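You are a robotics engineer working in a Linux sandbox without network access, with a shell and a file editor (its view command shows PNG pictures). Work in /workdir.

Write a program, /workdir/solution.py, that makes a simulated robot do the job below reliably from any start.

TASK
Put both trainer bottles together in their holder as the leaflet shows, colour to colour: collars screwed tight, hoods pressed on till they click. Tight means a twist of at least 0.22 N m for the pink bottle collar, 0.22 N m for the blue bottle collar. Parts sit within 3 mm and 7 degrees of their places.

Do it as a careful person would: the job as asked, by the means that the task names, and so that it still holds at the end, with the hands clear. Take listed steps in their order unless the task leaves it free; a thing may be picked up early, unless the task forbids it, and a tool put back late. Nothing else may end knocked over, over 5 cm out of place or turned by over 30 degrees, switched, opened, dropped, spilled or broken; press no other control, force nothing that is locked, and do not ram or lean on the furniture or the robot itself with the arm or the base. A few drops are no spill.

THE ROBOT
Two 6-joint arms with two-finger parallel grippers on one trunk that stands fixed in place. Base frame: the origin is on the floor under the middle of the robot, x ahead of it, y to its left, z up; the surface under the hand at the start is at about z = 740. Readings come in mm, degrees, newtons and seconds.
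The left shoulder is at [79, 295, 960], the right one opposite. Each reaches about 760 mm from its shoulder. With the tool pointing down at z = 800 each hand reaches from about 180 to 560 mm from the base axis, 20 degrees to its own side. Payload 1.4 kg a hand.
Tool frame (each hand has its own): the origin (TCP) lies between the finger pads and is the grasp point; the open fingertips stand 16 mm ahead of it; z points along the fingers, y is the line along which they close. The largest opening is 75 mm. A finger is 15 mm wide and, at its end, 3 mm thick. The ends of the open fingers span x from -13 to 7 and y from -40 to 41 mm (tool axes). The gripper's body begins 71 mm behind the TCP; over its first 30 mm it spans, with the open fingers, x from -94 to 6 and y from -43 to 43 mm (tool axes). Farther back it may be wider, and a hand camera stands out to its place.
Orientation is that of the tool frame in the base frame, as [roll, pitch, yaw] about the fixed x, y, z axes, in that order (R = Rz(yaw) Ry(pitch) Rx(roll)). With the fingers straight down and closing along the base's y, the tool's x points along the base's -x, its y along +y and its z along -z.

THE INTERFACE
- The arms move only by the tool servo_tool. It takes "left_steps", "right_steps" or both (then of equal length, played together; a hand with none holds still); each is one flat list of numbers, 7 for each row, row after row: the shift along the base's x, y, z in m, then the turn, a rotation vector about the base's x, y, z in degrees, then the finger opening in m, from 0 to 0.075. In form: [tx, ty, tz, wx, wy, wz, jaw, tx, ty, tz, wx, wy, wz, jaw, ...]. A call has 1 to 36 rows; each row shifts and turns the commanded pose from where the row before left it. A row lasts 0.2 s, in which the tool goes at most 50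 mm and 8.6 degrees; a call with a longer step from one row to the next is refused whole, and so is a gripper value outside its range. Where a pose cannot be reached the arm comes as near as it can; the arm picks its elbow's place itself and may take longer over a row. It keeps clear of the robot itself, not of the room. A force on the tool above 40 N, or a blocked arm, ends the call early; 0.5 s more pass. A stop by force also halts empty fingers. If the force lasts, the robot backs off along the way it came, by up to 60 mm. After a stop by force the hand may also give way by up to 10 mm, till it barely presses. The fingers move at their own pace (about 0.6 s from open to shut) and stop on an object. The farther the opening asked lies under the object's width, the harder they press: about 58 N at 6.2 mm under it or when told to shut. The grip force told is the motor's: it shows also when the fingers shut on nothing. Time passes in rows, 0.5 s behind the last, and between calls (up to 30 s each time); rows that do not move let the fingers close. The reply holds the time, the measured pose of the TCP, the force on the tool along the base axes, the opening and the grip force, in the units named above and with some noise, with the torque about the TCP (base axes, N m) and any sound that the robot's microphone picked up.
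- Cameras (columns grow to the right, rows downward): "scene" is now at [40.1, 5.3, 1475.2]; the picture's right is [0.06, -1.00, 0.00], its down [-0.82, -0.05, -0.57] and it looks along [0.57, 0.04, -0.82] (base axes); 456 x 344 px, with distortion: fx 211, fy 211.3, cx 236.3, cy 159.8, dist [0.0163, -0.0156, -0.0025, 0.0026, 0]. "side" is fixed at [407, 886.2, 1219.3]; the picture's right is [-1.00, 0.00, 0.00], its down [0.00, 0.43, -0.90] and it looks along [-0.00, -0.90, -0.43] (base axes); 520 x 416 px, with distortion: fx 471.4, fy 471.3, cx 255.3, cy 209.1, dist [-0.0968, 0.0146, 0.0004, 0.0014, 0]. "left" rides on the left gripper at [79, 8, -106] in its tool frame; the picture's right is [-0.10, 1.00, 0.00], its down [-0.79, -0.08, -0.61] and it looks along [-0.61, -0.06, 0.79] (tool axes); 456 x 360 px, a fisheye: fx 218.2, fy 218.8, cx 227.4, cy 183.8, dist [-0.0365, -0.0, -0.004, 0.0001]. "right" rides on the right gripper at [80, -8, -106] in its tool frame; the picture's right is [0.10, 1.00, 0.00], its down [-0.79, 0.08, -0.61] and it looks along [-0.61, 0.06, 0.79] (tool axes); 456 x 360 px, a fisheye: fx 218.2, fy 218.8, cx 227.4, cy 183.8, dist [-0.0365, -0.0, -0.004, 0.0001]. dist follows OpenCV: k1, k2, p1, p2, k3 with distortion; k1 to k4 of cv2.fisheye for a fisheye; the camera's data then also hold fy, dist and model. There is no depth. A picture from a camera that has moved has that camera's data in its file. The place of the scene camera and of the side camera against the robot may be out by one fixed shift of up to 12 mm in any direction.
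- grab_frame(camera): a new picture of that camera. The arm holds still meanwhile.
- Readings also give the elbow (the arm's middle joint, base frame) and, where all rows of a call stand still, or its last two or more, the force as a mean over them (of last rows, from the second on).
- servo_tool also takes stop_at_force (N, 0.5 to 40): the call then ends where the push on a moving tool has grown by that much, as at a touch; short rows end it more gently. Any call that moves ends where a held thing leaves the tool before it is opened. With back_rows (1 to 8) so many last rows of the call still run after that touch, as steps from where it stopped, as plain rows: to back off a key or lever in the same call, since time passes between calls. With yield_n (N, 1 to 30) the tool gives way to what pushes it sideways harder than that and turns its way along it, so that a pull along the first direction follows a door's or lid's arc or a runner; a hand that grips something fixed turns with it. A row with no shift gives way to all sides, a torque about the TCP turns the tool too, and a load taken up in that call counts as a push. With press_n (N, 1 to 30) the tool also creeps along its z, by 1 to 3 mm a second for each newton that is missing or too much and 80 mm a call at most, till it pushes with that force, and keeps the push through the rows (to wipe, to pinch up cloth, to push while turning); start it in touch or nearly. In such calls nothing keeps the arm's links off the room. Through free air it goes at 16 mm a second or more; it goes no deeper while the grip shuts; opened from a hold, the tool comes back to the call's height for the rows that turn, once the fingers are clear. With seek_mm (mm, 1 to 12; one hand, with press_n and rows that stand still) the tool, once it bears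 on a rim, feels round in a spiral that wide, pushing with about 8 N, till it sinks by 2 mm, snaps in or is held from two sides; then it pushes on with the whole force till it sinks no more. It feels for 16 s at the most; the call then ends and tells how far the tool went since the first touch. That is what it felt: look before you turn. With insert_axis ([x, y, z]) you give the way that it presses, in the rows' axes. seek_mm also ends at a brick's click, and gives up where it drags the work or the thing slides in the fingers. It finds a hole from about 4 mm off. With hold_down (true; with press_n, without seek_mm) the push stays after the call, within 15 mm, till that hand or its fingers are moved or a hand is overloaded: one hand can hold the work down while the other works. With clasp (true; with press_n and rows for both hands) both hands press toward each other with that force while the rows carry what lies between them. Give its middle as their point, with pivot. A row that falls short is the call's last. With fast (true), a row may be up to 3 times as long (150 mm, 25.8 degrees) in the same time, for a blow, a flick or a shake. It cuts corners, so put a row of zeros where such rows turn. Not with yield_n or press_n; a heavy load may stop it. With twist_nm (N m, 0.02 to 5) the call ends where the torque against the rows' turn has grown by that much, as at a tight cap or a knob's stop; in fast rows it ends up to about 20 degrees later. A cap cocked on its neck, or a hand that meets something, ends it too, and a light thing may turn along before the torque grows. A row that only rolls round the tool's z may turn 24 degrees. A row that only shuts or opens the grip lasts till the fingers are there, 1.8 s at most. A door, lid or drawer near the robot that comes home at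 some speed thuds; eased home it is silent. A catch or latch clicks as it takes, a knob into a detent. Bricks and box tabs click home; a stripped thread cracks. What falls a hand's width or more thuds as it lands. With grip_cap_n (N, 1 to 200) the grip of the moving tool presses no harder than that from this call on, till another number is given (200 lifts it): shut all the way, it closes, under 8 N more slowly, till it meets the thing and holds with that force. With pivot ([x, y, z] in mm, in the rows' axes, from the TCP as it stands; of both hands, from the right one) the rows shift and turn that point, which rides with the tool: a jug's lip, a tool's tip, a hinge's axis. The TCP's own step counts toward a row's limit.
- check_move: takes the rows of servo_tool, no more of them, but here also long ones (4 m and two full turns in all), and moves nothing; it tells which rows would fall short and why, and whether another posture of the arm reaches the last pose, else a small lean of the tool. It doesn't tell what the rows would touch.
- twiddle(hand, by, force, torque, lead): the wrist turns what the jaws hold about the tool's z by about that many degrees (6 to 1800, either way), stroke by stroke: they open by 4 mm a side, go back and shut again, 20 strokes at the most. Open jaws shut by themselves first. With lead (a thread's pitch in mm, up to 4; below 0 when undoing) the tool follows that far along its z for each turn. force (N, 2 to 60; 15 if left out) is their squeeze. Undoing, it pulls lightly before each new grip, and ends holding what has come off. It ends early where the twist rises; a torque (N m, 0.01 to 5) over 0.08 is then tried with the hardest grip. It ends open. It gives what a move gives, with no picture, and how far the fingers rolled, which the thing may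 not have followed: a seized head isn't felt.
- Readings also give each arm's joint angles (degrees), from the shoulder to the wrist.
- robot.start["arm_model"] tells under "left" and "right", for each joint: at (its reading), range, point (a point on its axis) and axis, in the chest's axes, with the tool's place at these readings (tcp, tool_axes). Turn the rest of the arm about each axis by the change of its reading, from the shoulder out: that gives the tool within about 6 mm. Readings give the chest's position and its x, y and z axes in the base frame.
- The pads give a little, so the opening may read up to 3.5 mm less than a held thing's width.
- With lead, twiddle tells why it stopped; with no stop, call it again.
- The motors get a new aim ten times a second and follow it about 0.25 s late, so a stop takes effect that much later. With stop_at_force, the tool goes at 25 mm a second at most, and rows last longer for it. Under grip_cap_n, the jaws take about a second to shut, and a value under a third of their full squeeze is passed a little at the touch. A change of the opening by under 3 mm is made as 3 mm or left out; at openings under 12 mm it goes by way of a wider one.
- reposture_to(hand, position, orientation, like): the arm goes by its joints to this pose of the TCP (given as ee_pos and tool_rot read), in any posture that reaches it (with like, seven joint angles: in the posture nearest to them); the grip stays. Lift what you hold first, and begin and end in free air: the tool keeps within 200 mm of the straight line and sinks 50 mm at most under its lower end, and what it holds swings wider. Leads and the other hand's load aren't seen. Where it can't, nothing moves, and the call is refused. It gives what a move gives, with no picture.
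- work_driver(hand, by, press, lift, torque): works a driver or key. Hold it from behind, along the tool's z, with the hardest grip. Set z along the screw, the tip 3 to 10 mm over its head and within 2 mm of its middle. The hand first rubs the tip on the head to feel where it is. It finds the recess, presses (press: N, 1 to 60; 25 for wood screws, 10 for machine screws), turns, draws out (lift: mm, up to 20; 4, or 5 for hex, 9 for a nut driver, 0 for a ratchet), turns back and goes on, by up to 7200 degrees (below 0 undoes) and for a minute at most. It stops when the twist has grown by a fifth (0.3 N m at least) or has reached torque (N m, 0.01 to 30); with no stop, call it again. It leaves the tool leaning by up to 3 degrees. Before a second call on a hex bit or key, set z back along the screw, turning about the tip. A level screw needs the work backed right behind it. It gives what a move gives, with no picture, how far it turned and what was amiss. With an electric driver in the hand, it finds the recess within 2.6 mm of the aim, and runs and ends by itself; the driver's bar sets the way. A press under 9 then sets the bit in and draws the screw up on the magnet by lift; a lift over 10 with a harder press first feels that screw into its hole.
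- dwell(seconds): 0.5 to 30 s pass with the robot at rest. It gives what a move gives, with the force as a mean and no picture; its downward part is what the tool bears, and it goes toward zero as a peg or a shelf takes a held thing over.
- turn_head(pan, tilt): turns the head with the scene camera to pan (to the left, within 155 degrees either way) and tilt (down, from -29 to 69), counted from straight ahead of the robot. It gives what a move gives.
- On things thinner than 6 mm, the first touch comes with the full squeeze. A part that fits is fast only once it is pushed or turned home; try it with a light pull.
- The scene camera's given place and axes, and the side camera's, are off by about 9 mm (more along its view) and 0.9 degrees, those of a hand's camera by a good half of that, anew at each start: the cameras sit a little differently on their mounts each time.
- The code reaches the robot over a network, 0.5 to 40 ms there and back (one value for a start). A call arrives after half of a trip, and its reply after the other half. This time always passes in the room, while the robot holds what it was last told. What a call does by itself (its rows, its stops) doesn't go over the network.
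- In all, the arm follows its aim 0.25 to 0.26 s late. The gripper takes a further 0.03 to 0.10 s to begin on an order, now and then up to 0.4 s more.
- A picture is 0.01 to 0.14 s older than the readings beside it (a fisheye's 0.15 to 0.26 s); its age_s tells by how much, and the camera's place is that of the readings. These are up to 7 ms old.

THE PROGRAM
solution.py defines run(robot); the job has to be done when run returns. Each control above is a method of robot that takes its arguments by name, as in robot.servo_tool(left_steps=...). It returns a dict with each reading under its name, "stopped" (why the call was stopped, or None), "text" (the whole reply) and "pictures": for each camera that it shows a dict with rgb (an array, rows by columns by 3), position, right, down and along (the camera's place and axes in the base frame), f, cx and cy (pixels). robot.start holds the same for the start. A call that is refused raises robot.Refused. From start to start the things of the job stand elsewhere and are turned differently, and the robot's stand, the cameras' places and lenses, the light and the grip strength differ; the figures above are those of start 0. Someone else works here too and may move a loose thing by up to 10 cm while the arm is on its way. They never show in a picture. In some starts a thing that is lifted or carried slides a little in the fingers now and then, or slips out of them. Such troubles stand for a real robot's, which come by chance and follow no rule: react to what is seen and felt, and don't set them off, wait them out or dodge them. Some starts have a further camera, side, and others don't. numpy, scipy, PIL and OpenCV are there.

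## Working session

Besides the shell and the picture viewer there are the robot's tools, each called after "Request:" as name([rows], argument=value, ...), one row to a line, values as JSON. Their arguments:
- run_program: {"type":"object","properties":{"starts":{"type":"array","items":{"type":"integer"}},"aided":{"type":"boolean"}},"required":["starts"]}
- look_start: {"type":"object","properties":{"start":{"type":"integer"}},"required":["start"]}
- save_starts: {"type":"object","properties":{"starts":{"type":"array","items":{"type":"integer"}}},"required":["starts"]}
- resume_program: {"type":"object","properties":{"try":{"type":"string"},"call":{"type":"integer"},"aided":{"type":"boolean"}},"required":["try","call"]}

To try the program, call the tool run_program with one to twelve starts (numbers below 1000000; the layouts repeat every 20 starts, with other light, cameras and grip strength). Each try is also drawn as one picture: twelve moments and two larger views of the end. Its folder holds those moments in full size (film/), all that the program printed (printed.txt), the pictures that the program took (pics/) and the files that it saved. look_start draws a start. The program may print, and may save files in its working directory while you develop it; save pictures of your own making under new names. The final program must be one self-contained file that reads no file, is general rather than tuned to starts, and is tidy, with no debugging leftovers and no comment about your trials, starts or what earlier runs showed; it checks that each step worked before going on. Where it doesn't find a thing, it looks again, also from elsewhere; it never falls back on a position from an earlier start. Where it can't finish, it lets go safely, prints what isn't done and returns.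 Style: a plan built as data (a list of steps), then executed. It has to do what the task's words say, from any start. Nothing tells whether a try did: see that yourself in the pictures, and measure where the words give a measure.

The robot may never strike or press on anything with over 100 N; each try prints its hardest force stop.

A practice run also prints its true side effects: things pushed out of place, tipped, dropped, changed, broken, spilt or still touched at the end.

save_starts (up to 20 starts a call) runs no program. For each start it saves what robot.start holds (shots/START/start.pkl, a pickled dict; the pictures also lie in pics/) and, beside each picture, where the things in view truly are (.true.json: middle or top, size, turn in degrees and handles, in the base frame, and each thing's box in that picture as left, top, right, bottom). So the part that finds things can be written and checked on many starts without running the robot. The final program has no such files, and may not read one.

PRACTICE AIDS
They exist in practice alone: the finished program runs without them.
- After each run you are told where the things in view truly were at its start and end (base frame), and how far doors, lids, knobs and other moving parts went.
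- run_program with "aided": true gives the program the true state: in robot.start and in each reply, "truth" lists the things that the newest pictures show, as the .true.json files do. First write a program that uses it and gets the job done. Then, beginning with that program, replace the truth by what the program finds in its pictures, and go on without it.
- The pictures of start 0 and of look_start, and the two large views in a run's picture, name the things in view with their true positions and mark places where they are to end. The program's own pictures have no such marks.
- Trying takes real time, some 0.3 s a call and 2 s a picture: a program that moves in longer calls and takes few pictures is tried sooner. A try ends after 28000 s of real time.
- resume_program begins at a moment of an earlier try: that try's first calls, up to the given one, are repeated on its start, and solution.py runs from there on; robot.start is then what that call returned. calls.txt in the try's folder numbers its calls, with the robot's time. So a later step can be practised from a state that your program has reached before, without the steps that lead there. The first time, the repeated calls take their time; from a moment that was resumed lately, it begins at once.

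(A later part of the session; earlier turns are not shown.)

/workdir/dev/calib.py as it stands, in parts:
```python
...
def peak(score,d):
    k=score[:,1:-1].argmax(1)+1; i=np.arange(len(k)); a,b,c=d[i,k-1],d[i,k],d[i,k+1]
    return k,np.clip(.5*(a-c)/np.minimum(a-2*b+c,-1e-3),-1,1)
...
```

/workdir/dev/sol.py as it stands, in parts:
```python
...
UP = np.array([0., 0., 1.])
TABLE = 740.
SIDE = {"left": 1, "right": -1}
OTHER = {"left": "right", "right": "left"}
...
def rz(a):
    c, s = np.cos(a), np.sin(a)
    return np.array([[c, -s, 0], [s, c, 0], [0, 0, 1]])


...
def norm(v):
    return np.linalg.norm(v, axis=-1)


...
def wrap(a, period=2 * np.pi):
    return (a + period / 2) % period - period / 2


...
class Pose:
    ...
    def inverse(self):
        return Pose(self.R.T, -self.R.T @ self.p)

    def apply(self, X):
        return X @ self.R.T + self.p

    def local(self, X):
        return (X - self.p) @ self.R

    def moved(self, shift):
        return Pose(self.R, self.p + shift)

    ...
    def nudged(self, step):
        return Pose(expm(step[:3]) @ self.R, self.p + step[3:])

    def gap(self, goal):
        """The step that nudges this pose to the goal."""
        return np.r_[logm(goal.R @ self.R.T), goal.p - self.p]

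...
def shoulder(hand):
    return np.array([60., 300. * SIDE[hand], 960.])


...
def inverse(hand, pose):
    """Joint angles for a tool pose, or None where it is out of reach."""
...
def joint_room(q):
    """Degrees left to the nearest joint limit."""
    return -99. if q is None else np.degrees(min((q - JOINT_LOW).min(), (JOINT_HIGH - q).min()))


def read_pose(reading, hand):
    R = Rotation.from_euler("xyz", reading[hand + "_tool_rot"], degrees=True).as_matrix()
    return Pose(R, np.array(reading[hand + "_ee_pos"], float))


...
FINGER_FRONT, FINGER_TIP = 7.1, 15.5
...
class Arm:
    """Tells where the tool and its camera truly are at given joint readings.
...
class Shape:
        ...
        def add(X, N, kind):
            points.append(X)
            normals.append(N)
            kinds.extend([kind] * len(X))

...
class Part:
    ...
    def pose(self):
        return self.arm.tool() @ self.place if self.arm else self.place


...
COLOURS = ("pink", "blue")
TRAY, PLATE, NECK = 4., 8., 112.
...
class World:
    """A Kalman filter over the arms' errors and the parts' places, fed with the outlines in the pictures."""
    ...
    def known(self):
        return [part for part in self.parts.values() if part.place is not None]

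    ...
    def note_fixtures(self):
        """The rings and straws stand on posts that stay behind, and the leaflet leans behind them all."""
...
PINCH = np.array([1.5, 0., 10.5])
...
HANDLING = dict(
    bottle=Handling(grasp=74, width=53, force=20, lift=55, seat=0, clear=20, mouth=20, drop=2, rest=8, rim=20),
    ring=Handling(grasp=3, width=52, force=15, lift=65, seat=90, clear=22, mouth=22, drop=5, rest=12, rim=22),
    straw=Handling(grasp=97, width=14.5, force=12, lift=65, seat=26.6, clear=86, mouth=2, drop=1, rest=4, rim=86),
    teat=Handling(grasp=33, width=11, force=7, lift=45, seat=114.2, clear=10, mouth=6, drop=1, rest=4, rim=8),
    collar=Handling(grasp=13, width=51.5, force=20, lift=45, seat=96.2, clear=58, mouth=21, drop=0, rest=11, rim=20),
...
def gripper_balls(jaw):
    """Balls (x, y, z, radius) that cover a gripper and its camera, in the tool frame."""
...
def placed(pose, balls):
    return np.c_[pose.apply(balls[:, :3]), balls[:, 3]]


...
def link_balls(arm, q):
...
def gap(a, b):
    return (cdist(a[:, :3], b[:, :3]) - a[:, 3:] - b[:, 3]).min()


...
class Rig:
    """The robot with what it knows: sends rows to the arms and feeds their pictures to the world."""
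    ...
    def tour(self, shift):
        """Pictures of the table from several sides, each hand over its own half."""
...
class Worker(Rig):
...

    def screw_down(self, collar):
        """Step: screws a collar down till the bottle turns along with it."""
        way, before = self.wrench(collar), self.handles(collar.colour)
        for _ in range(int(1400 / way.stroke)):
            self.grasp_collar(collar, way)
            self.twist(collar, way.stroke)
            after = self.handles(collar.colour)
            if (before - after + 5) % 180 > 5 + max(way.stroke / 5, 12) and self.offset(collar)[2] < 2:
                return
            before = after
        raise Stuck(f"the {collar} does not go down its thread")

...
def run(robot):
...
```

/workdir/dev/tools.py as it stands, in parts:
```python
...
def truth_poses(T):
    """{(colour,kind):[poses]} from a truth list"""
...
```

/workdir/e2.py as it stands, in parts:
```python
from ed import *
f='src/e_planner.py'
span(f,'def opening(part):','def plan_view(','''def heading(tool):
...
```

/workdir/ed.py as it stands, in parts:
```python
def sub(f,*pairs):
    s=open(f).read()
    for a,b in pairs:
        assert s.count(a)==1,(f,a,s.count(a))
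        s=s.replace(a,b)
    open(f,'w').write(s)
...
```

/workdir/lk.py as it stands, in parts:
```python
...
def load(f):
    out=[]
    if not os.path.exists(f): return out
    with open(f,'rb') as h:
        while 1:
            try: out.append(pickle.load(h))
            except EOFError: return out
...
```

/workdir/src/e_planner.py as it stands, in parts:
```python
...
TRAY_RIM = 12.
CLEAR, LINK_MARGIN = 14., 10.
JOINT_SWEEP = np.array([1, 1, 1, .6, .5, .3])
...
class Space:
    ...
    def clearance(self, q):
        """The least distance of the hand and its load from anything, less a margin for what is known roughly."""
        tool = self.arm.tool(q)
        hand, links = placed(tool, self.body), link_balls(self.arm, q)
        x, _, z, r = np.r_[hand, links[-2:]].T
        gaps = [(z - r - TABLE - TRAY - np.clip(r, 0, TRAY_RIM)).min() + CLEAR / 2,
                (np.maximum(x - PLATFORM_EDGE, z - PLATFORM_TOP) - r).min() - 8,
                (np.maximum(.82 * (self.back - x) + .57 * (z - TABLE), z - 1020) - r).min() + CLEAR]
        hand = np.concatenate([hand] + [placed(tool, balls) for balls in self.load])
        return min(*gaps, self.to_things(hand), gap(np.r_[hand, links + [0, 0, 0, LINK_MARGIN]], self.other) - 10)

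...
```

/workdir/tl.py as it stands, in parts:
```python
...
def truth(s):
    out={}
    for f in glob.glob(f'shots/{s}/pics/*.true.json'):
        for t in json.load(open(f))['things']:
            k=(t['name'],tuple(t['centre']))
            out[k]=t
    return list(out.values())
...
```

```bash
cd /workdir; ls; ls dev; cat build.py; echo -----; cat dev/hooks.py; echo -----; cat t_mock.py; echo -----; cat dev/x1.py; echo ----; cat dev/tools.py; echo ---; cat ed.py
```

```text
build.py
caltest.py
dev
e1.py
e2.py
ed.py
errfit.py
errfit2.py
fingfit.py
fitk.py
kin.py
lk.py
pics
runs
sfm.py
shapefit.py
shapefit2.py
shots
show.py
solution.py
src
start0
t_arm.py
t_col.py
t_col2.py
t_find.py
t_hold.py
t_hold2.py
t_hold3.py
t_k.py
t_lag.py
t_lag2.py
t_leaf.py
t_mock.py
t_moved.py
t_ov.py
t_plan.py
t_res.py
t_scr.py
t_sv.py
t_sv2.py
t_wb.py
t_zoom.py
tl.py
up.py
v
__pycache__
base.py
calib.py
cam.py
hooks.py
sol.py
tools.py
track.py
x1.py
x2.py
x3.py
import glob,sys
src=''.join(open(f).read() for f in sorted(glob.glob('/workdir/src/[a-z]_*.py'))).rstrip()+'\n'
open('/workdir/dev/sol.py','w').write(src)
if len(sys.argv)>1 and sys.argv[1]=='final': open('/workdir/solution.py','w').write(src)
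elif len(sys.argv)>1: open('/workdir/solution.py','w').write(src+'\n\n'+''.join(open(f).read() for f in sys.argv[1:]))
-----
# ---- development harness
import pickle, os, time, sys, traceback
np.set_printoptions(precision=1, suppress=True, linewidth=200)
def P(*a):
    with open('out.txt','a') as f: print(*a,file=f)
class Proxy:
    """Counts the calls and logs them."""
    def __init__(s,robot,n=0): s.r=robot; s.start=robot.start; s.Refused=robot.Refused; s.n=n; s.truth=None; s.t=0; pickle.dump(robot.start,open('start.pkl','wb'))
    def __getattr__(s,name):
        def call(**kw):
            r=getattr(s.r,name)(**kw); s.n+=1
            if r.get('truth'): s.truth=r['truth']
            s.t=r.get('time_s',s.t)
            e={k:v for k,v in r.items() if k not in('pictures','text','arm_model')}
            if name=='grab_frame': e['png']=cv2.imencode('.png',r['pictures'][kw['camera']]['rgb'])[1]
            else: e['text']=r.get('text')
            with open('calls.pkl','ab') as f: pickle.dump((s.n,name,kw,e),f)
            if r.get('stopped'): P('   STOP',s.n,r['stopped'])
            if name!='grab_frame' and 'ound' in (r.get('text') or ''): P('   TEXT',s.n,[l for l in r['text'].split('\n') if 'ound' in l])
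            return r
        return call
def freeze(w):
    return dict(x={h:a.x.copy() for h,a in w.arms.items()},q={h:(a.q.copy(),a.jaw) for h,a in w.arms.items()},cov=w.cov.astype(np.float64),last={a.hand:q for a,q in w.last_seen.items()},
        parts={k:(None if p.place is None else (p.place.R.copy(),p.place.p.copy()),p.arm.hand if p.arm else None,p.fitted,w.slot[p].start) for k,p in w.parts.items()},
        stands={(p.colour,p.kind):s for p,s in w.stands.items()},back=w.back,wb={h:a.white_balance for h,a in w.arms.items()},mount={h:(a.nominal_mount.R,a.nominal_mount.p) for h,a in w.arms.items()})
def thaw(w,d):
    for h,a in w.arms.items():
        a.x=d['x'][h].copy(); a.q,a.jaw=d['q'][h]; a.white_balance=d['wb'][h]; a.nominal_mount=Pose(*d['mount'][h]); w.last_seen[a]=d['last'][h]
    for k,p in w.parts.items():
        pl,h,p.fitted,st=d['parts'][k]; p.place=None if pl is None else Pose(pl[0].copy(),pl[1].copy()); p.arm=w.arms[h] if h else None; w.slot[p]=slice(st,st+6)
    if d['cov'] is not None: w.cov=d['cov'].copy()
    w.stands={w.parts[k]:s for k,s in d['stands'].items()}; w.back=d['back']
def truth_of(T,part):
    key={'well':'holder','teat':'wide teat','straw':'straw','bottle':part.colour+' trainer','ring':part.colour+' handle','collar':part.colour+' bottle collar','hood':part.colour+' teat hood'}[part.kind]
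    T=[t for t in T or [] if key in t['name']]
    if not T: return None
    t=min(T,key=lambda t:norm(np.array(t['centre'])-part.pose.p)); c=np.array(t['centre'],float)
    if part.kind=='well': c=c+rz(np.radians(t['yaw']))[:,0]*(-65 if part.colour=='pink' else 65)
    return c,t
class Dev:
    def save_state(s,tag):
        pickle.dump(dict(n=s.robot.n,world=freeze(s.world),aim={h:(a.R,a.p) for h,a in s.aim.items()},jaw=dict(s.jaw),extra=getattr(s,'extra',None)),open(f'state_{tag}.pkl','wb')); P(f'#### state {tag} call {s.robot.n} t={s.robot.t}')
    def load_state(s,path):
        d=pickle.load(open(path,'rb')); thaw(s.world,d['world']); s.aim={h:Pose(*a) for h,a in d['aim'].items()}; s.jaw=d['jaw']; s.robot.n=d['n']; s.extra=d['extra']; s.note(s.robot.start)
    def look(s,hand):
        shot=s.shoot(hand); before=freeze(s.world); before['cov']=before['cov'].astype(np.float32); sup=s.world.observe(shot); after=freeze(s.world); after['cov']=None
        with open('looks.pkl','ab') as f: pickle.dump((s.robot.n,hand,before,after,{(p.colour,p.kind):v for p,v in sup.items()}),f)
        txt=''
        for p in s.world.known():
            if p.arm:
                seat=s.world.seat(p); txt+=f' | held {p.kind} {sup.get(p,-1):.2f} in {p.place.p} lean {p.pose.lean:.1f} off {p.pose.p-seat.p}'
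                a,b=truth_of(s.robot.truth,p),truth_of(s.robot.truth,s.world.parts[p.colour,'well' if p.kind=='bottle' else 'bottle'])
                if a and b: txt+=f" true {(a[0]-b[0])[:2]} z{a[1]['foot_top_z']} t{a[1]['tilt']}"
        P(f'  look {s.robot.n} {hand[0]}',' '.join(f'{p.colour[0]}{p.kind[:2]}{v*10:.0f}' for p,v in sup.items()),txt)
        return sup
    def report(s,colour=None):
        for p in s.world.known():
            a=truth_of(s.robot.truth,p)
            if colour is None or p.colour==colour and (p.fitted or p.kind=='well'):
                P('     ',p,p.pose.p,f'lean {p.pose.lean:.1f} yaw {np.degrees(p.pose.yaw):.0f}',*(() if a is None else ('true',a[0],a[1]['foot_top_z'],a[1]['yaw'],a[1]['tilt'])))
    def status(s,hand,tag=''):
        m=read_pose(s.reading,hand); g=m.gap(s.aim[hand]); r=s.reading
        P(f'   {tag} n{s.robot.n} z {s.arms[hand].tool().p[2]:.1f} lag {g[3:]} {np.degrees(g[:3])} F {r[hand+"_contact_force"]} T {r[hand+"_wrist_torque"]} w {r[hand+"_gripper_width"]} g {r[hand+"_grip_force"]}')
def resumed(cls,robot,d,tag):
    now=robot.start; p=Proxy(robot); p.start=pickle.load(open(f'/workdir/runs/{d}/start.pkl','rb')); pickle.dump(p.start,open('start.pkl','wb'))
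    s=cls(p); p.start=now; s.load_state(f'/workdir/runs/{d}/state_{tag}.pkl'); return s
-----
import sys,os,pickle,importlib; sys.path.insert(0,'/workdir'); sys.path.insert(0,'/workdir/dev')
import numpy as np, solution as S, tl
from tools import truth_poses
from scipy.spatial.transform import Rotation
class Mock:
    class Refused(Exception): pass
    def __init__(s,n):
        s.start=pickle.load(open(f'/workdir/shots/{n}/start.pkl','rb')); s.pose={h:S.read_pose(s.start,h) for h in S.SIDE}; s.jaw={h:75 for h in S.SIDE}; s.t=0; s.rows=0
    def reply(s):
        r=dict(stopped=None,time_s=s.t,text='')
        for h,p in s.pose.items():
            q=S.inverse(h,p); assert q is not None,('unreachable',h,p.p); q=np.degrees(q); g=S.SIDE[h]
            r.update({h+'_ee_pos':list(p.p),h+'_tool_rot':list(Rotation.from_matrix(p.R).as_euler('xyz',degrees=True)),h+'_joint angles':[-g*q[0],q[1],0,q[2],q[3],90-g*q[4],-g*q[5]],h+'_gripper_width':s.jaw[h] if s.jaw[h]>1 else s.width,h+'_grip_force':0,h+'_contact_force':[0,0,0],h+'_wrist_torque':[0,0,0]})
        return r
    width=50
    def servo_tool(s,**kw):
        for h in S.SIDE:
            if h+'_steps' in kw:
                rows=np.reshape(kw[h+'_steps'],(-1,7)); assert 0<len(rows)<=36
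                for r in rows:
                    assert np.linalg.norm(r[:3])<=.05 and np.linalg.norm(r[3:6])<=8.6,r
                    s.pose[h]=s.pose[h].nudged(np.r_[np.radians(r[3:6]),r[:3]*1000]); s.jaw[h]=r[6]*1000
                    assert S.inverse(h,s.pose[h]) is not None,('unreachable row',h)
        s.t+=len(rows)*.2+.5
        return s.reply()
    def grab_frame(s,camera): return dict(pictures={camera:s.start['pictures'][camera]})
def main(n):
    os.chdir('/workdir'); T=tl.truth(n); os.makedirs('/tmp/mock%d'%n,exist_ok=True); os.chdir('/tmp/mock%d'%n); os.system('rm -f *')
    def survey(s):
        tp=truth_poses(T)
        for k,p in s.world.parts.items():
            P=sorted(tp[k],key=lambda t:-t.p[1]*(1 if k[0]=='pink' else -1))[0]; s.world.put(p,S.Pose(P.R,P.p),S.spread(1,1,1,1))
        s.world.note_fixtures()
        for x,y,z,yaw,tilt in S.SURVEY:
            goals={h:S.inverse(h,S.Pose(S.pointing(g*yaw,tilt),np.array([x,g*y,z]))) for h,g in S.SIDE.items()}
            s.send({h:s.sweep(h,[s.arms[h].q,goal]) for h,goal in goals.items()})
    S.Rig.survey=survey; S.World.observe=lambda s,shot,parts=None:{}
    f=S.Rig.fingers
    import time; t0=time.time(); m=Mock(n); S.run(m); o=open('out.txt').read(); print(n,'t',round(m.t),'cpu',round(time.time()-t0),o.count('done_'),o[-600:] if 'Traceback' in o else '')
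main(int(sys.argv[1]))
-----
class X(Dev,Worker):
    def fingers(s,hand,jaw,force=None):
        Worker.fingers(s,hand,jaw,force); s.status(hand,'fingers')
    def hover(s,hand,part): s.extra=hand; s.save_state(f'hover_{part.colour}_{part.kind}')
    def lower(s,hand,part,h):
        s.status(hand,'before'); z=Worker.lower(s,hand,part,h); s.status(hand,f'lowered {s.offset(part)}'); return z
    def yaws(s,c):
        out=''
        for k in ('well','bottle','ring','straw','teat','collar','hood'):
            p=s.world.parts[c,k]; a=truth_of(s.robot.truth,p)
            if a and (p.fitted or p.arm or k=='well'): out+=f" {k[:2]} {a[0]} y{a[1]['yaw']:.0f} t{a[1]['tilt']}"
        P('     T',out)
    def stroke(s,hand,part,last,tilt,depth):
        arm=s.arms[hand]; tool=arm.tool(); centre=s.world.seat(part).p; yaw=np.degrees(np.arctan2(-tool.R[0,1],tool.R[1,1]))
        turn=wrap(yaw-last-150,360)+150; n=max(1,int(turn/7.5))
        start=tool.moved((centre-part.pose.p)*[1,1,0])
        path=[forward(hand,s.postures(hand,start.turned(rz(-np.radians(turn*k/n)),centre).moved(-UP*(depth+3*turn*k/n/360))))[0] for k in range(n+1)]
        for i in range(0,n+1,8):
            st=s.send({hand:path[i:i+8]},twist_nm=.3,rest=0); s.status(hand,f'turn {turn*min(n,i+7)/n:.0f} off {s.offset(part)}')
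            if st: break
        return st
    def screw(s,hands,part,stroke,tilt):
        hand=hands[0]; arm=s.arms[hand]; stroke=stroke[max(0,(len(stroke)-19)//2):][:19]; P('stroke',stroke[0],stroke[-1],tilt)
        for k in range(7):
            st=s.stroke(hand,part,stroke[-1],tilt,2.5); s.look(hands[1]); s.yaws(part.colour)
            pose=part.pose; s.fingers(hand,66); s.world.put(part,pose,spread(1,1,1,1.5)); part.fitted=True
            s.look(hands[1]); s.yaws(part.colour)
            if st or k==6: break
            tool=arm.tool(); yaw=np.degrees(np.arctan2(-tool.R[0,1],tool.R[1,1])); yaw=wrap(yaw-stroke[-1],360)+stroke[-1]
            s.send({hand:[forward(hand,s.postures(hand,grasp_pose('collar',part.pose.p,y,tilt)))[0] for y in np.linspace(yaw,stroke[0],int(abs(stroke[0]-yaw)/7.5)+2)]})
            s.look(hand); s.glide(hand,grasp_pose('collar',part.pose.p,stroke[0],tilt)); s.fingers(hand,0,30)
            s.world.put(part,arm.tool().inverse()@part.pose,IN_GRIP,arm)
        s.glide(hand,arm.tool().moved(UP*65),pace=15)
    def press(s,hands,part):
        hand=hands[0]; arm=s.arms[hand]; s.fingers(hand,0,30)
        for k in range(7):
            st=s.send({hand:[s.aim[hand].moved(-UP*2.5)]},rest=2); s.status(hand,f'press off {s.offset(part)}'); s.look(hands[1]); s.yaws(part.colour)
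            if st or s.reading[hand+'_contact_force'][2]>30: break
        s.glide(hand,arm.tool()); s.let_go(hand,part)
    def finish(s,hands,part,stroke,tilt):
        s.watch(hands,part); s.extra=(hands,stroke,tilt); s.save_state(f'down_{part.colour}_{part.kind}'); s.yaws(part.colour)
        if part.kind=='collar': s.screw(hands,part,stroke,tilt)
        elif part.kind=='hood': s.press(hands,part)
        else: s.let_go(hands[0],part)
        s.watch(hands,part); s.report(part.colour)
def run(robot):
    s=X(Proxy(robot))
    try:
        s.survey(); s.report(); s.save_state('survey')
        for kind in KINDS[1:]:
            for c in COLOURS:
                P('=====',c,kind,choose_transfer(s.world,s.world.parts[c,kind])); s.fit(s.world.parts[c,kind]); s.save_state(f'done_{c}_{kind}')
    except Exception: P(traceback.format_exc())
----
import sys,pickle,time; sys.path.insert(0,'/workdir/dev')
from sol import *
np.set_printoptions(precision=1,suppress=True,linewidth=190)
def truth_poses(T):
    """{(colour,kind):[poses]} from a truth list"""
    out={}
    for t in T:
        n=t['name']; c=np.array(t['centre'],float); z=t['foot_top_z']; R=rz(np.radians(t['yaw'])); col='pink' if 'pink' in n else 'blue'; f=np.r_[c[:2],z[0]]
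        def add(col,k,p): out.setdefault((col,k),[]).append(Pose(R,p))
        if 'holder' in n: add('pink','well',f-R[:,0]*65); add('blue','well',f+R[:,0]*65)
        elif 'collar' in n: add(col,'collar',c-UP*12.5)
        elif 'hood' in n: add(col,'hood',c-UP*22)
        elif 'wide teat' in n: add('pink','teat',c-UP*20); add('blue','teat',c-UP*20)
        elif 'straw' in n: add('pink','straw',c-UP*49); add('blue','straw',c-UP*49)
        elif 'ring' in n: add(col,'ring',c+UP*26)
        elif 'trainer bottle' in n and 'leaf' not in n: add(col,'bottle',c-UP*56)
    return out
def errors(w,T):
    tp=truth_poses(T); out={}
    for k,p in w.parts.items():
        if p.place is not None and k in tp:
            t=min(tp[k],key=lambda t:norm(t.p-p.pose.p)); out[k]=np.r_[p.pose.p-t.p,np.degrees(wrap(p.pose.yaw-t.yaw,np.pi)) if k[1]=='ring' else p.pose.lean]
    return out
def overlay(w,shot,sc=3,view=None):
    view=view or w.view(shot); im=cv2.resize(shot.rgb[:,:,::-1],None,fx=sc,fy=sc,interpolation=cv2.INTER_CUBIC)
    for p in w.known():
        pose=p.pose; o=view.visible(p,pose,w.blockers(view,p,pose))
        if len(o[0])<3: continue
        U,n,_=view.trace(pose,o); off,s=view.edges(p.paint,U,n,o[2],2)
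        for u,m,d,k in zip(U,n,off,s):
            a=tuple(np.round((u+.5)*sc-.5).astype(int)); cv2.circle(im,a,1,(0,0,0) if k>.1 else (0,255,255),-1)
            if k>.1 and abs(d)>.6: cv2.line(im,a,tuple(np.round((u+m*d+.5)*sc-.5).astype(int)),(0,0,255),1)
    return im[::-1,::-1]
def grid(ims,cols,path='/workdir/v/a.png'):
    H=max(i.shape[0] for i in ims);W=max(i.shape[1] for i in ims); rows=(len(ims)+cols-1)//cols; o=np.zeros((rows*H,cols*W,3),np.uint8)
    for k,i in enumerate(ims): o[k//cols*H:k//cols*H+i.shape[0],k%cols*W:k%cols*W+i.shape[1]]=i
    cv2.imwrite(path,o)
---
def sub(f,*pairs):
    s=open(f).read()
    for a,b in pairs:
        assert s.count(a)==1,(f,a,s.count(a))
        s=s.replace(a,b)
    open(f,'w').write(s)
def span(f,a,b,new):
    s=open(f).read(); i=s.index(a); j=s.index(b,i) if b else len(s)
    open(f,'w').write(s[:i]+new+s[j:])
```

```bash
cd /workdir; cat tl.py; ls shots runs; python3 - <<'E'
import pickle
f=open('runs/008_start44/calls.pkl','rb')
k=0
while True:
    try: n,name,kw,e=pickle.load(f)
    except EOFError: break
    if name=='servo_tool' and (n in (448,449,450,451) or e.get('heard')):
        print(n,{a:b for a,b in kw.items() if 'steps' not in a}, {a:b for a,b in e.items() if a not in('truth','png')} if n==451 else (e.get('heard'),e.get('stopped')))
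E
cat t_hold3.py | head -60
```

```text
import json,glob,pickle,numpy as np
def truth(s):
    out={}
    for f in glob.glob(f'shots/{s}/pics/*.true.json'):
        for t in json.load(open(f))['things']:
            k=(t['name'],tuple(t['centre']))
            out[k]=t
    return list(out.values())
if __name__=='__main__':
  for s in range(20):
    d=pickle.load(open(f'shots/{s}/start.pkl','rb'))
    print('==',s,list(d['pictures']),d['left_ee_pos'],d['right_ee_pos'],d['head pan, tilt'],d['chest position'])
    T=sorted(truth(s),key=lambda t:t['name'])
    print('; '.join(f"{t['name'].replace('bottle ','').replace('trainer ','')} {[int(x) for x in t['centre']]} {int(t['yaw'])}" for t in T))
runs:
002_start1
003_start1
004_start1
004_start9
005_start1
006_start1
006_start10
006_start15
006_start2
006_start4
007_start20
007_start23
007_start25
007_start26
007_start27
007_start28
007_start31
007_start32
007_start33
007_start36
007_start37
007_start38
008_start42
008_start44
008_start47
008_start50
008_start53
008_start56
009_start44
010_start44

shots:
0
1
10
11
12
13
14
15
16
17
18
19
2
3
4
5
6
7
8
9
449 {} (None, None)
593 {} ('snap', None)
645 {} ('snap', None)
import sys; a=sys.argv[1:]; sys.argv=['x','15']
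from t_hold import *
for n in range(int(a[0]),20,2):
    for c in COLOURS:
        w=make(n,(c,'collar')); t=time.time(); r=plan_tightening(w,w.parts[c,'collar']); print(n,c,w.parts[c,'bottle'].pose.p[:2],[v if isinstance(v,str) else round(float(v),2) for v in r],round(time.time()-t,1),flush=True)
```

```bash
cd /workdir; python3 - <<'E'
import pickle
f=open('runs/010_start44/calls.pkl','rb')
k=0
while True:
    try: n,name,kw,e=pickle.load(f)
    except EOFError: break
    if name=='servo_tool': last=(n,kw,e)
    else: lg=(n,kw,e)
n,kw,e=last
print(n,{a:b for a,b in kw.items() if 'steps' not in a}); print({a:b for a,b in e.items() if a not in('truth','png')})
print(lg[0],{a:b for a,b in lg[2].items() if a not in('truth','png')}); 
for t in lg[2]['truth']: print(t)
E
cat t_hold.py; cat dev/x3.py; cat runs/010_start44/printed.txt | tail -30; ls runs/010_start44
```

```text
532 {}
{'stopped': None, 'time_s': 524.7, 'left_ee_pos': [232.4, 38.0, 869.1], 'left_tool_rot': [-178.4, -0.9, 112.2], 'left_contact_force': [-0.3, 1.2, -1.0], 'left_mean force': [-0.49, 1.09, -0.97], 'left_wrist_torque': [-0.01, -0.01, 0.05], 'left_gripper_width': 67.8, 'left_grip_force': 0.1, 'left_joint angles': [57.3, 23.9, 0.0, 101.4, 55.8, 88.6, -10.5], 'left_elbow': [129.0, 193.1, 1201.0], 'right_ee_pos': [83.9, -50.3, 945.1], 'right_tool_rot': [178.8, 37.0, -142.2], 'right_contact_force': [-0.6, -0.3, -0.2], 'right_mean force': [0.15, -0.05, -0.05], 'right_wrist_torque': [0.01, -0.01, 0.04], 'right_gripper_width': 75.0, 'right_grip_force': 0.2, 'right_joint angles': [96.9, -19.7, 0.0, 131.6, 45.8, 120.4, 52.6], 'right_elbow': [68.2, -368.9, 1209.0], "left joints allow a turn about the tool's z of": [110.0, -130.0], 'chest position': [-0.0, -0.1, 959.9], 'chest axes': [[1.0, 0.0, 0.0], [0.0, 1.0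, 0.0], [0.0, 0.0, 1.0]], 'head pan, tilt': [7.8, 65.8], 'stops so far': '3, the hardest at 40 N', 'text': "time_s: 524.7\nleft_ee_pos: [232.4, 38.0, 869.1]\nleft_tool_rot: [-178.4, -0.9, 112.2]\nleft_contact_force: [-0.3, 1.2, -1.0]\nleft_mean force: [-0.49, 1.09, -0.97]\nleft_wrist_torque: [-0.01, -0.01, 0.05]\nleft_gripper_width: 67.8\nleft_grip_force: 0.1\nleft_joint angles: [57.3, 23.9, 0.0, 101.4, 55.8, 88.6, -10.5]\nleft_elbow: [129.0, 193.1, 1201.0]\nright_ee_pos: [83.9, -50.3, 945.1]\nright_tool_rot: [178.8, 37.0, -142.2]\nright_contact_force: [-0.6, -0.3, -0.2]\nright_mean force: [0.15, -0.05, -0.05]\nright_wrist_torque: [0.01, -0.01, 0.04]\nright_gripper_width: 75.0\nright_grip_force: 0.2\nright_joint angles: [96.9, -19.7, 0.0, 131.6, 45.8, 120.4, 52.6]\nright_elbow: [68.2, -368.9, 1209.0]\nleft joints allow a turn about the tool's z of: [110.0, -130.0]\nchest position: [-0.0, -0.1, 959.9]\nchest axes: [[1.0, 0.0, 0.0], [0.0, 1.0, 0.0], [0.0, 0.0, 1.0]]\nhead pan, tilt: [7.8, 65.8]\nstops so far: 3, the hardest at 40 N"}
533 {'stopped': None, 'taken': ''}
{'name': 'twin bottle holder', 'centre': [300.0, 43.0, 754.0], 'size': [250.0, 90.0, 28.0], 'yaw': 2.0, 'tilt': 0, 'foot_top_z': [740.0, 768.0]}
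{'name': 'pink trainer bottle', 'centre': [234.0, 41.0, 804.0], 'size': [54.0, 54.0, 112.0], 'yaw': -114.0, 'tilt': 0, 'foot_top_z': [748.0, 860.0]}
{'name': 'pink handle ring', 'centre': [234.0, 41.0, 812.0], 'size': [117.0, 51.0, 63.0], 'yaw': 166.0, 'tilt': 0, 'foot_top_z': [781.0, 844.0]}
{'name': 'wide teat', 'centre': [233.0, 41.0, 881.0], 'size': [39.0, 39.0, 40.0], 'yaw': -166.0, 'tilt': 0, 'foot_top_z': [861.0, 901.0]}
{'name': 'blue trainer bottle', 'centre': [365.0, 45.0, 804.0], 'size': [54.0, 54.0, 112.0], 'yaw': -59.0, 'tilt': 0, 'foot_top_z': [748.0, 860.0]}
{'name': 'blue handle ring', 'centre': [365.0, 45.0, 812.0], 'size': [117.0, 51.0, 63.0], 'yaw': 2.0, 'tilt': 0, 'foot_top_z': [781.0, 844.0]}
{'name': 'wide teat', 'centre': [364.0, 45.0, 881.0], 'size': [39.0, 39.0, 40.0], 'yaw': -54.0, 'tilt': 0, 'foot_top_z': [861.0, 901.0]}
{'name': 'pink bottle collar', 'centre': [234.0, 41.0, 858.0], 'size': [52.0, 51.0, 25.0], 'yaw': 176.0, 'tilt': 0, 'foot_top_z': [845.0, 870.0]}
{'name': 'pink teat hood', 'centre': [265.0, 385.0, 766.0], 'size': [54.0, 52.0, 44.0], 'yaw': -83.0, 'tilt': 0, 'foot_top_z': [744.0, 788.0]}
{'name': 'blue bottle collar', 'centre': [282.0, -164.0, 756.0], 'size': [52.0, 51.0, 25.0], 'yaw': -89.0, 'tilt': 0, 'foot_top_z': [744.0, 769.0]}
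{'name': 'blue teat hood', 'centre': [282.0, -267.0, 766.0], 'size': [54.0, 52.0, 44.0], 'yaw': -89.0, 'tilt': 0, 'foot_top_z': [744.0, 788.0]}
{'name': 'cream bottle tray', 'centre': [351.0, -241.0, 773.0], 'size': [240.0, 220.0, 66.0], 'yaw': -89.0, 'tilt': 0, 'foot_top_z': [740.0, 806.0]}
{'name': 'trainer bottle leaflet', 'centre': [611.0, 55.0, 873.0], 'size': [420.0, 193.0, 265.0], 'yaw': -84.0, 'tilt': 0, 'foot_top_z': [740.0, 1005.0]}
{'name': 'white bottle tray', 'centre': [338.0, 368.0, 773.0], 'size': [240.0, 220.0, 66.0], 'yaw': -83.0, 'tilt': 0, 'foot_top_z': [740.0, 806.0]}
import sys; sys.path.insert(0,'/workdir/dev')
from tools import *
import tl
def make(n,stage):
    st=pickle.load(open(f'/workdir/shots/{n}/start.pkl','rb')); w=World(st); tp=truth_poses(tl.truth(n))
    for k,p in w.parts.items():
        P=sorted(tp[k],key=lambda t:-t.p[1]*(1 if k[0]=='pink' else -1))[0]; w.put(p,Pose(P.R,P.p),spread(1,1,1,1))
    w.note_fixtures()
    for kind in KINDS[1:]:
        for c in COLOURS:
            if (c,kind)==stage: 
                p=w.parts[c,kind]; p.place=w.seat(p); p.fitted=True; return w
            p=w.parts[c,kind]; p.place=w.seat(p); p.fitted=True
def hold_pose(foot,yaw,tilt,h):
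    R=pointing(yaw,tilt); return Pose(R,foot+UP*h-R@[1.5,0,8])
def study(n,c):
    w=make(n,(c,'collar')); col=w.parts[c,'collar']; b=w.parts[c,'bottle']; own=[p for p in w.known() if p.colour==c and p.fitted]; res=[]
    for holder in SIDE:
        sp=Space(w,holder,68,without=own,others=[]); turner=OTHER[holder]; base=seat_space(w,turner,col); H=[]
        for k,d,tilt in itertools.product(range(4),(0,-8,8,-16,16),(-50,-56,-62,-68,-74)):
            yaw=wrap(np.degrees(b.pose.yaw)+90*k+d,360); h=64 if k%2 else 72
            P=hold_pose(b.pose.p,yaw,tilt,h); cf=sp.comfort([P,P.moved(-45*P.R[:,2])])
            if cf>.1: H.append((cf,yaw,tilt,k,d,w.arms[holder].joints_for(P)))
        if not H: continue
        free={t:[(y,w.arms[turner].joints_for(grasp_pose('collar',col.pose.p,y,t))) for y in np.arange(180,-181,-10.) if base.comfort([grasp_pose('collar',col.pose.p,y,t)])>.1] for t in (0,10,20,30,40,50)}
        body=gripper_balls(66); A=w.arms[turner]
        TB={t:[(y,np.r_[placed(A.tool(q),body),link_balls(A,q)+[0,0,0,12]]) for y,q in v] for t,v in free.items()}
        for cf,yaw,tilt,k,d,q in H:
            hb=np.r_[placed(w.arms[holder].tool(q),gripper_balls(54)),link_balls(w.arms[holder],q)+[0,0,0,12]]
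            for t,v in TB.items():
                ok={y for y,tb in v if (cdist(tb[:,:3],hb[:,:3])-tb[:,3:]-hb[:,3]).min()>MARGIN}
                run=max((list(r) for o,r in itertools.groupby(np.arange(180,-181,-10.),lambda y:y in ok) if o),key=len,default=[0])
                res.append((run[0]-run[-1],round(cf,2),holder,round(yaw),tilt,k,d,t,run[0]))
    return sorted(res,reverse=True),b.pose
MARGIN=float(sys.argv[1])
if __name__=='__main__':
  for n in range(20):
    for c in COLOURS:
        res,P=study(n,c); print(n,c,P.p[:2],round(np.degrees(P.yaw)),len(res),[tuple(map(lambda v:v if isinstance(v,str) else float(v),r)) for r in res[:1]])
def run(robot):
    s=resumed(X,robot,'008_start44','done_pink_collar')
    try:
        hand='left'; arm=s.arms[hand]; part=s.world.parts['pink','collar']
        s.look('right'); s.yaws('pink')
        for F in (8,20,30,36):
            s.glide(hand,grasp_pose('collar',part.pose.p+UP*(65 if F==8 else 0),-10,0)); s.look(hand)
            s.glide(hand,grasp_pose('collar',part.pose.p,-10,0)); s.glide(hand,grasp_pose('collar',part.pose.p,-10,0)); s.fingers(hand,0,200)
            for k in range(12):
                f=s.reading[hand+'_contact_force'][2]
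                if f>F-1.5: break
                s.send({hand:[s.aim[hand].moved(-UP*min(4,(F-f)/3.5))]},rest=3); s.status(hand,'press')
            for k in range(4):
                a=s.aim[hand]; s.send({hand:[a.turned(rz(-np.radians(15)),a.apply(PINCH))]},rest=4); s.status(hand,f'F{F} turn')
                if k%2: s.shoot('right'); s.yaws('pink')
            s.glide(hand,arm.tool().moved(UP*(F/3))); s.status(hand,'eased'); s.fingers(hand,68); s.shoot('right'); s.yaws('pink')
    except Exception: P(traceback.format_exc())
calls.pkl
calls.txt
film
film.png
looks.pkl
out.txt
pics
printed.txt
solution.py
start.pkl
```

```bash
cd /workdir; cat > t_mock.py <<'E'
"""Kinematic mock with perfect sight: python3 t_mock.py layout [dx dy] [-v]"""
import sys,os,pickle,time,traceback; sys.path.insert(0,'/workdir'); sys.path.insert(0,'/workdir/dev')
import numpy as np, sol as S, tl
from sol import *
from tools import truth_poses
from scipy.spatial.transform import Rotation
V='-v' in sys.argv
class Mock:
    class Refused(Exception): pass
    def __init__(s,n,shift):
        s.start=pickle.load(open(f'/workdir/shots/{n}/start.pkl','rb')); s.pose={h:read_pose(s.start,h) for h in SIDE}; s.jaw={h:75 for h in SIDE}; s.t=0; s.calls=0; s.pics=0
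        tp=truth_poses(tl.truth(n)); s.T={k:sorted(v,key=lambda t:-t.p[1]*(1 if k[0]=='pink' else -1))[0] for k,v in tp.items()}
        for c in COLOURS: s.T[c,'well']=s.T[c,'well'].moved(np.r_[shift,0])
        s.arm={h:Arm(h,s.start) for h in SIDE}; s.held={h:None for h in SIDE}; s.left=dict(pink=430.,blue=700.); s.wind=dict.fromkeys(COLOURS,0.); s.on=set(); s.heard=None; s.snapped=set(); s.push=dict.fromkeys(SIDE,0); s.worst=(99,)
        s.peak=dict.fromkeys(COLOURS,0.)
    def tool(s,h): return s.arm[h].tool(inverse(h,s.pose[h]))
    def seat(s,k): return s.T[k[0],'well'].p+UP*(PLATE+HANDLING[k[1]].seat)
    def reply(s):
        r=dict(stopped=None,time_s=s.t,text='',heard=s.heard); s.heard=None
        for h,p in s.pose.items():
            q=np.degrees(inverse(h,p)); g=SIDE[h]; k=s.held[h] and s.held[h][0]
            r.update({h+'_ee_pos':list(p.p),h+'_tool_rot':list(Rotation.from_matrix(p.R).as_euler('xyz',degrees=True)),h+'_joint angles':[-g*q[0],q[1],0,q[2],q[3],90-g*q[4],-g*q[5]],
              h+'_gripper_width':HANDLING[k[1]].width-1 if k else s.jaw[h],h+'_grip_force':15*bool(k),h+'_contact_force':[0,0,s.push[h]],h+'_wrist_torque':[0,0,s.wind[k[0]]*(1 if k[1]=='collar' else -1) if k else 0]})
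        return r
    def row(s,h,r):
        before=s.tool(h); s.pose[h]=s.pose[h].nudged(np.r_[np.radians(r[3:6]),r[:3]*1000]); s.jaw[h]=r[6]*1000
        q=inverse(h,s.pose[h]); assert joint_room(q)>-4.5,('unreachable row',h,q)
        tool=s.tool(h)
        if s.held[h]:
            k,place=s.held[h]; c=k[0]
            if s.jaw[h]>HANDLING[k[1]].width:
                s.held[h]=None; s.wind[c]=0
                if norm((s.T[k].p-s.seat(k))[:2])<3:
                    s.on.add(k); s.T[k]=Pose(rz(s.T[k].yaw),s.seat(k)+UP*(s.left[c]/120*(k[1]=='collar')+3*(k[1]=='hood' and c not in s.snapped)))
            elif k[1]=='collar' and norm((s.T[k].p-s.seat(k))[:2])<3 and s.T[k].p[2]<s.seat(k)[2]+7:
                d=-np.degrees(before.gap(tool)[2]); used=min(max(d,0),s.left[c]); s.left[c]-=used; d-=used
                if s.held[OTHER[h]]: s.wind[c]+=d/30; s.peak[c]=max(s.peak[c],s.wind[c])
                else:
                    assert d>-.5 or s.peak[c]>.22,('unscrews',d)
                    for kk in ('bottle','ring'): s.T[c,kk]=Pose(rz(-np.radians(d))@s.T[c,kk].R,s.T[c,kk].p)
                s.T[k]=Pose(rz(s.T[k].yaw),s.seat(k)+UP*s.left[c]/120)
            elif k not in s.on or k[1]!='bottle': s.T[k]=tool@place
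        else:
            for k,P in s.T.items():
                if k[1]!='well' and s.jaw[h]<HANDLING[k[1]].width and s.was[h]>HANDLING[k[1]].width:
                    d=P.local(tool.apply(PINCH))
                    if norm(d[:2])<3 and abs(d[2]-HANDLING[k[1]].grasp+9*(k[1]=='bottle'))<(11 if k[1]=='bottle' else 3): s.held[h]=k,tool.inverse()@P
            s.push[h]=0
            for c in COLOURS:
                d=s.T[c,'hood'].local(tool.apply(np.array([FINGER_FRONT,0,FINGER_TIP])))
                if s.jaw[h]<1 and norm(d[:2])<4 and d[2]<44:
                    s.push[h]=4*(44-d[2])
                    if s.push[h]>17 and c not in s.snapped: s.snapped.add(c); s.heard='snap'; s.T[c,'hood']=s.T[c,'hood'].moved(-3*UP)
        s.was=dict(s.jaw)
    was=dict(left=75,right=75)
    def servo_tool(s,**kw):
        rows={h:np.reshape(kw[h+'_steps'],(-1,7)) for h in SIDE if h+'_steps' in kw}; n=len(next(iter(rows.values()))); assert 0<n<=36
        for i in range(n):
            for h,R in rows.items():
                assert np.linalg.norm(R[i,:3])<=.05 and np.linalg.norm(R[i,3:6])<=8.6,R[i]
                s.row(h,R[i])
            B=[np.r_[placed(s.tool(h),gripper_balls(max(s.jaw[h],53*bool(s.held[h])))),link_balls(s.arm[h],inverse(h,s.pose[h]))] for h in SIDE]
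            s.worst=min(s.worst,(round(gap(*B),1),s.calls))
        s.t+=n*.2+.5; s.calls+=1
        return s.reply()
    def grab_frame(s,camera): s.pics+=1; s.t+=.3; return dict(pictures={camera:s.start['pictures'][camera]})
def main(n,shift):
    os.chdir('/workdir'); m=Mock(n,shift)
    def sync(w):
        for k,p in w.parts.items(): p.place=p.arm.tool().inverse()@m.T[k] if p.arm else m.T[k]
    def observe(w,shot,parts=None): sync(w); return {p:1. for p in w.known()}
    def survey(s):
        s.tour(np.zeros(3)); sync(s.world); s.world.note_fixtures()
    S.Rig.survey=survey; S.World.observe=observe; S.World.refit=lambda w,*a:(sync(w),True)[1]; S.World.find=lambda w,*a:sync(w)
    for name in ('fit','screw_down','tighten','align','click'):
        def wrapd(f,name=name):
            def g(s,part):
                t,c=m.t,time.process_time()
                try: f(s,part)
                except Stuck:
                    if V: traceback.print_exc()
                    raise
                finally:
                    if V: print(f'  {name} {part}: {m.t-t:.0f} s, cpu {time.process_time()-c:.1f}',m.worst,flush=True)
            return g
        setattr(S.Worker,name,wrapd(getattr(S.Worker,name)))
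    t0=time.time(); print('== layout',n,shift,[m.T[c,'well'].p[:2].round() for c in COLOURS],flush=True)
    S.run(m); print('   t',round(m.t),'calls',m.calls,'pics',m.pics,'cpu',round(time.time()-t0),'on',len(m.on),'snap',len(m.snapped),{c:round(v,2) for c,v in m.peak.items()},'ring err',[round(np.degrees(wrap(m.T[c,'ring'].yaw-m.T[c,'well'].yaw,np.pi)),1) for c in COLOURS],'gap',m.worst,flush=True)
if __name__=='__main__':
    a=[float(v) for v in sys.argv[1:] if v!='-v']; main(int(a[0]),a[1:3] or [0,0])
E
python3 build.py && time python3 t_mock.py 4 -v
```

```text
== layout 4 [0, 0] [array([235.,  41.]), array([365.,  45.])]
  fit pink bottle: 27 s, cpu 1.1 (np.float64(49.8), 17)
  fit blue bottle: 26 s, cpu 1.0 (np.float64(19.5), 29)
  fit pink ring: 29 s, cpu 1.5 (np.float64(19.5), 29)
  fit blue ring: 0 s, cpu 1.0 (np.float64(19.5), 29)Traceback (most recent call last):
  File "/workdir/t_mock.py", line 90, in <module>
    a=[float(v) for v in sys.argv[1:] if v!='-v']; main(int(a[0]),a[1:3] or [0,0])
                                                   ~~~~^^^^^^^^^^^^^^^^^^^^^^^^^^^
  File "/workdir/t_mock.py", line 88, in main
    S.run(m); print('   t',round(m.t),'calls',m.calls,'pics',m.pics,'cpu',round(time.time()-t0),'on',len(m.on),'snap',len(m.snapped),{c:round(v,2) for c,v in m.peak.items()},'ring err',[round(np.degrees(wrap(m.T[c,'ring'].yaw-m.T[c,'well'].yaw,np.pi)),1) for c in COLOURS],'gap',m.worst,flush=True)
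    ~~~~~^^^
  File "/workdir/dev/sol.py", line 1858, in run
    execute(worker, PLAN, done)
    ~~~~~~~^^^^^^^^^^^^^^^^^^^^
  File "/workdir/dev/sol.py", line 1848, in execute
    getattr(worker, action)(parts[colour, kind])
    ~~~~~~~~~~~~~~~~~~~~~~~^^^^^^^^^^^^^^^^^^^^^
  File "/workdir/t_mock.py", line 79, in g
    try: f(s,part)
         ~^^^^^^^^
  File "/workdir/dev/sol.py", line 1666, in fit
    self.take(part)
    ~~~~~~~~~^^^^^^
  File "/workdir/dev/sol.py", line 1609, in take
    self.grasp(hand, part, grip, lift_of(self.world, part), HANDLING[part.kind].force)
    ~~~~~~~~~~^^^^^^^^^^^^^^^^^^^^^^^^^^^^^^^^^^^^^^^^^^^^^^^^^^^^^^^^^^^^^^^^^^^^^^^^
  File "/workdir/dev/sol.py", line 1565, in grasp
    self.approach(hand, part, grip, rise * UP)
    ~~~~~~~~~~~~~^^^^^^^^^^^^^^^^^^^^^^^^^^^^^
  File "/workdir/dev/sol.py", line 1529, in approach
    self.travel(hand, self.postures(hand, goal(1)))
    ~~~~~~~~~~~^^^^^^^^^^^^^^^^^^^^^^^^^^^^^^^^^^^^
  File "/workdir/dev/sol.py", line 1426, in travel
    self.follow(hand, way)
    ~~~~~~~~~~~^^^^^^^^^^^
  File "/workdir/dev/sol.py", line 1429, in follow
    stopped = self.send({hand: self.sweep(hand, way)})
  File "/workdir/dev/sol.py", line 1382, in send
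    reply = self.robot.servo_tool(**call, **options)
  File "/workdir/t_mock.py", line 61, in servo_tool
    s.row(h,R[i])
    ~~~~~^^^^^^^^
  File "/workdir/t_mock.py", line 27, in row
    q=inverse(h,s.pose[h]); assert joint_room(q)>-4.5,('unreachable row',h,q)
                                   ^^^^^^^^^^^^^^^^^^
AssertionError: ('unreachable row', 'right', array([-2. , -0.7,  2. ,  2.8, -0.5, -1.6]))

real	0m5.088s
user	0m5.199s
sys	0m0.032s
```

```bash
cd /workdir; cat > /tmp/d.py <<'E'
import sys; sys.argv=['x']; sys.path.insert(0,'/workdir')
from t_mock import *
f=S.Rig.follow
def follow(s,hand,way):
    print(hand,[np.degrees(q).round() for q in way]); f(s,hand,way)
S.Rig.follow=follow
try: main(4,[0,0])
except AssertionError as e: print(e)
E
python3 /tmp/d.py | tail -8
```

```text
right [array([ 26.,  -1., 144.,  10., -25., -39.]), array([ 26.,  -7., 139.,  20., -25., -39.]), array([21., 25., 84., 60., -0., -0.]), array([21., 26., 90., 53., -0., -0.])]
left [array([-54.,  11., 109.,  51.,  -6., -38.]), array([-54.,   9., 103.,  59.,  -6., -38.]), array([-24., -12., 148.,  13.,  20.,  31.]), array([-24.,  -5., 152.,   2.,  20.,  31.])]
right [array([21., 26., 90., 53., -0., -0.]), array([49., 46., 63., 60., -0.,  0.])]
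left [array([-24.,  -5., 152.,   2.,  20.,  31.]), array([ 23.,  28.,  89.,  62.,  -0., -24.])]
right [array([49., 45., 58., 66., -0.,  0.]), array([ 82.,  -9., 133.,  29.,  25.,  40.])]
left [array([ 23.,  28.,  89.,  62.,   0., -24.]), array([-48.,  -1., 108.,  84., -11.,  30.]), array([-55.,  21.,  99.,  60.,  -0.,  -7.])]
right [array([ 82.,  -9., 133.,  29.,  25.,  40.]), array([ 66., -64., 115.,  73.,  29.,  86.]), array([  2.,  19., 101.,  49.,   2.,  11.])]
('unreachable row', 'right', array([-2. , -0.7,  2. ,  2.8, -0.5, -1.6]))
```

```bash
cd /workdir; python3 - <<'E'
from ed import *
sub('src/e_planner.py',
("""                (np.maximum(.82 * (self.back - x) + .57 * (z - TABLE), z - 1020) - r).min() + CLEAR]
""","""                (np.maximum(.82 * (self.back - x) + .57 * (z - TABLE), z - 1020) - r).min() + CLEAR,
                (links[-2, :3] - shoulder(self.arm.hand)) @ rz(q[0])[:, 0] - NEAREST_WRIST]
"""),
("CLEAR, LINK_MARGIN = 14., 10.","CLEAR, LINK_MARGIN, NEAREST_WRIST = 14., 10., 70."))
E
python3 build.py && time python3 t_mock.py 4 -v
```

```text
== layout 4 [0, 0] [array([235.,  41.]), array([365.,  45.])]
  fit pink bottle: 27 s, cpu 1.0 (np.float64(49.8), 17)
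  fit blue bottle: 26 s, cpu 0.9 (np.float64(19.5), 29)
  fit pink ring: 29 s, cpu 1.5 (np.float64(19.5), 29)
  fit blue ring: 32 s, cpu 4.6 (np.float64(19.5), 29)
  fit pink straw: 31 s, cpu 0.9 (np.float64(14.5), 63)
  fit blue straw: 29 s, cpu 1.1 (np.float64(12.3), 76)
  fit pink teat: 26 s, cpu 0.8 (np.float64(12.3), 76)
  fit blue teat: 28 s, cpu 1.0 (np.float64(12.3), 76)
  fit pink collar: 32 s, cpu 0.9 (np.float64(12.3), 76)
  screw_down pink collar: 41 s, cpu 0.9 (np.float64(12.3), 76)
  tighten pink collar: 55 s, cpu 2.3 (np.float64(12.3), 76)
  align pink ring: 23 s, cpu 0.9 (np.float64(12.3), 76)
  fit blue collar: 41 s, cpu 2.7 (np.float64(12.3), 76)
  screw_down blue collar: 65 s, cpu 1.1 (np.float64(12.3), 76)
  tighten blue collar: 47 s, cpu 2.2 (np.float64(12.3), 76)
  align blue ring: 19 s, cpu 0.8 (np.float64(12.3), 76)
  fit pink hood: 32 s, cpu 0.9 (np.float64(12.3), 76)
  click pink hood: 10 s, cpu 0.5 (np.float64(12.3), 76)
  fit blue hood: 33 s, cpu 3.8 (np.float64(12.3), 76)
  click blue hood: 17 s, cpu 0.6 (np.float64(12.3), 76)
click blue hood: the blue hood has not clicked
  click blue hood: 14 s, cpu 0.5 (np.float64(12.3), 76)
click blue hood: the blue hood has not clicked
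  click blue hood: 14 s, cpu 0.5 (np.float64(12.3), 76)
click blue hood: the blue hood has not clicked
  click blue hood: 14 s, cpu 0.5 (np.float64(12.3), 76)
click blue hood: the blue hood has not clicked
  click blue hood: 14 s, cpu 0.5 (np.float64(12.3), 76)
click blue hood: the blue hood has not clicked
Not done: click blue hood
   t 819 calls 355 pics 341 cpu 33 on 12 snap 2 {'pink': np.float64(0.36), 'blue': np.float64(0.36)} ring err [np.float64(0.0), np.float64(0.0)] gap (np.float64(12.3), 76)Traceback (most recent call last):
  File "/workdir/t_mock.py", line 79, in g
    try: f(s,part)
         ~^^^^^^^^
  File "/workdir/dev/sol.py", line 1800, in click
    raise Stuck(f"the {hood} has not clicked")
sol.Stuck: the blue hood has not clicked
Traceback (most recent call last):
  File "/workdir/t_mock.py", line 79, in g
    try: f(s,part)
         ~^^^^^^^^
  File "/workdir/dev/sol.py", line 1800, in click
    raise Stuck(f"the {hood} has not clicked")
sol.Stuck: the blue hood has not clicked
Traceback (most recent call last):
  File "/workdir/t_mock.py", line 79, in g
    try: f(s,part)
         ~^^^^^^^^
  File "/workdir/dev/sol.py", line 1800, in click
    raise Stuck(f"the {hood} has not clicked")
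sol.Stuck: the blue hood has not clicked
Traceback (most recent call last):
  File "/workdir/t_mock.py", line 79, in g
    try: f(s,part)
         ~^^^^^^^^
  File "/workdir/dev/sol.py", line 1800, in click
    raise Stuck(f"the {hood} has not clicked")
sol.Stuck: the blue hood has not clicked
Traceback (most recent call last):
  File "/workdir/t_mock.py", line 79, in g
    try: f(s,part)
         ~^^^^^^^^
  File "/workdir/dev/sol.py", line 1800, in click
    raise Stuck(f"the {hood} has not clicked")
sol.Stuck: the blue hood has not clicked

real	0m32.981s
user	0m33.134s
sys	0m0.040s
```

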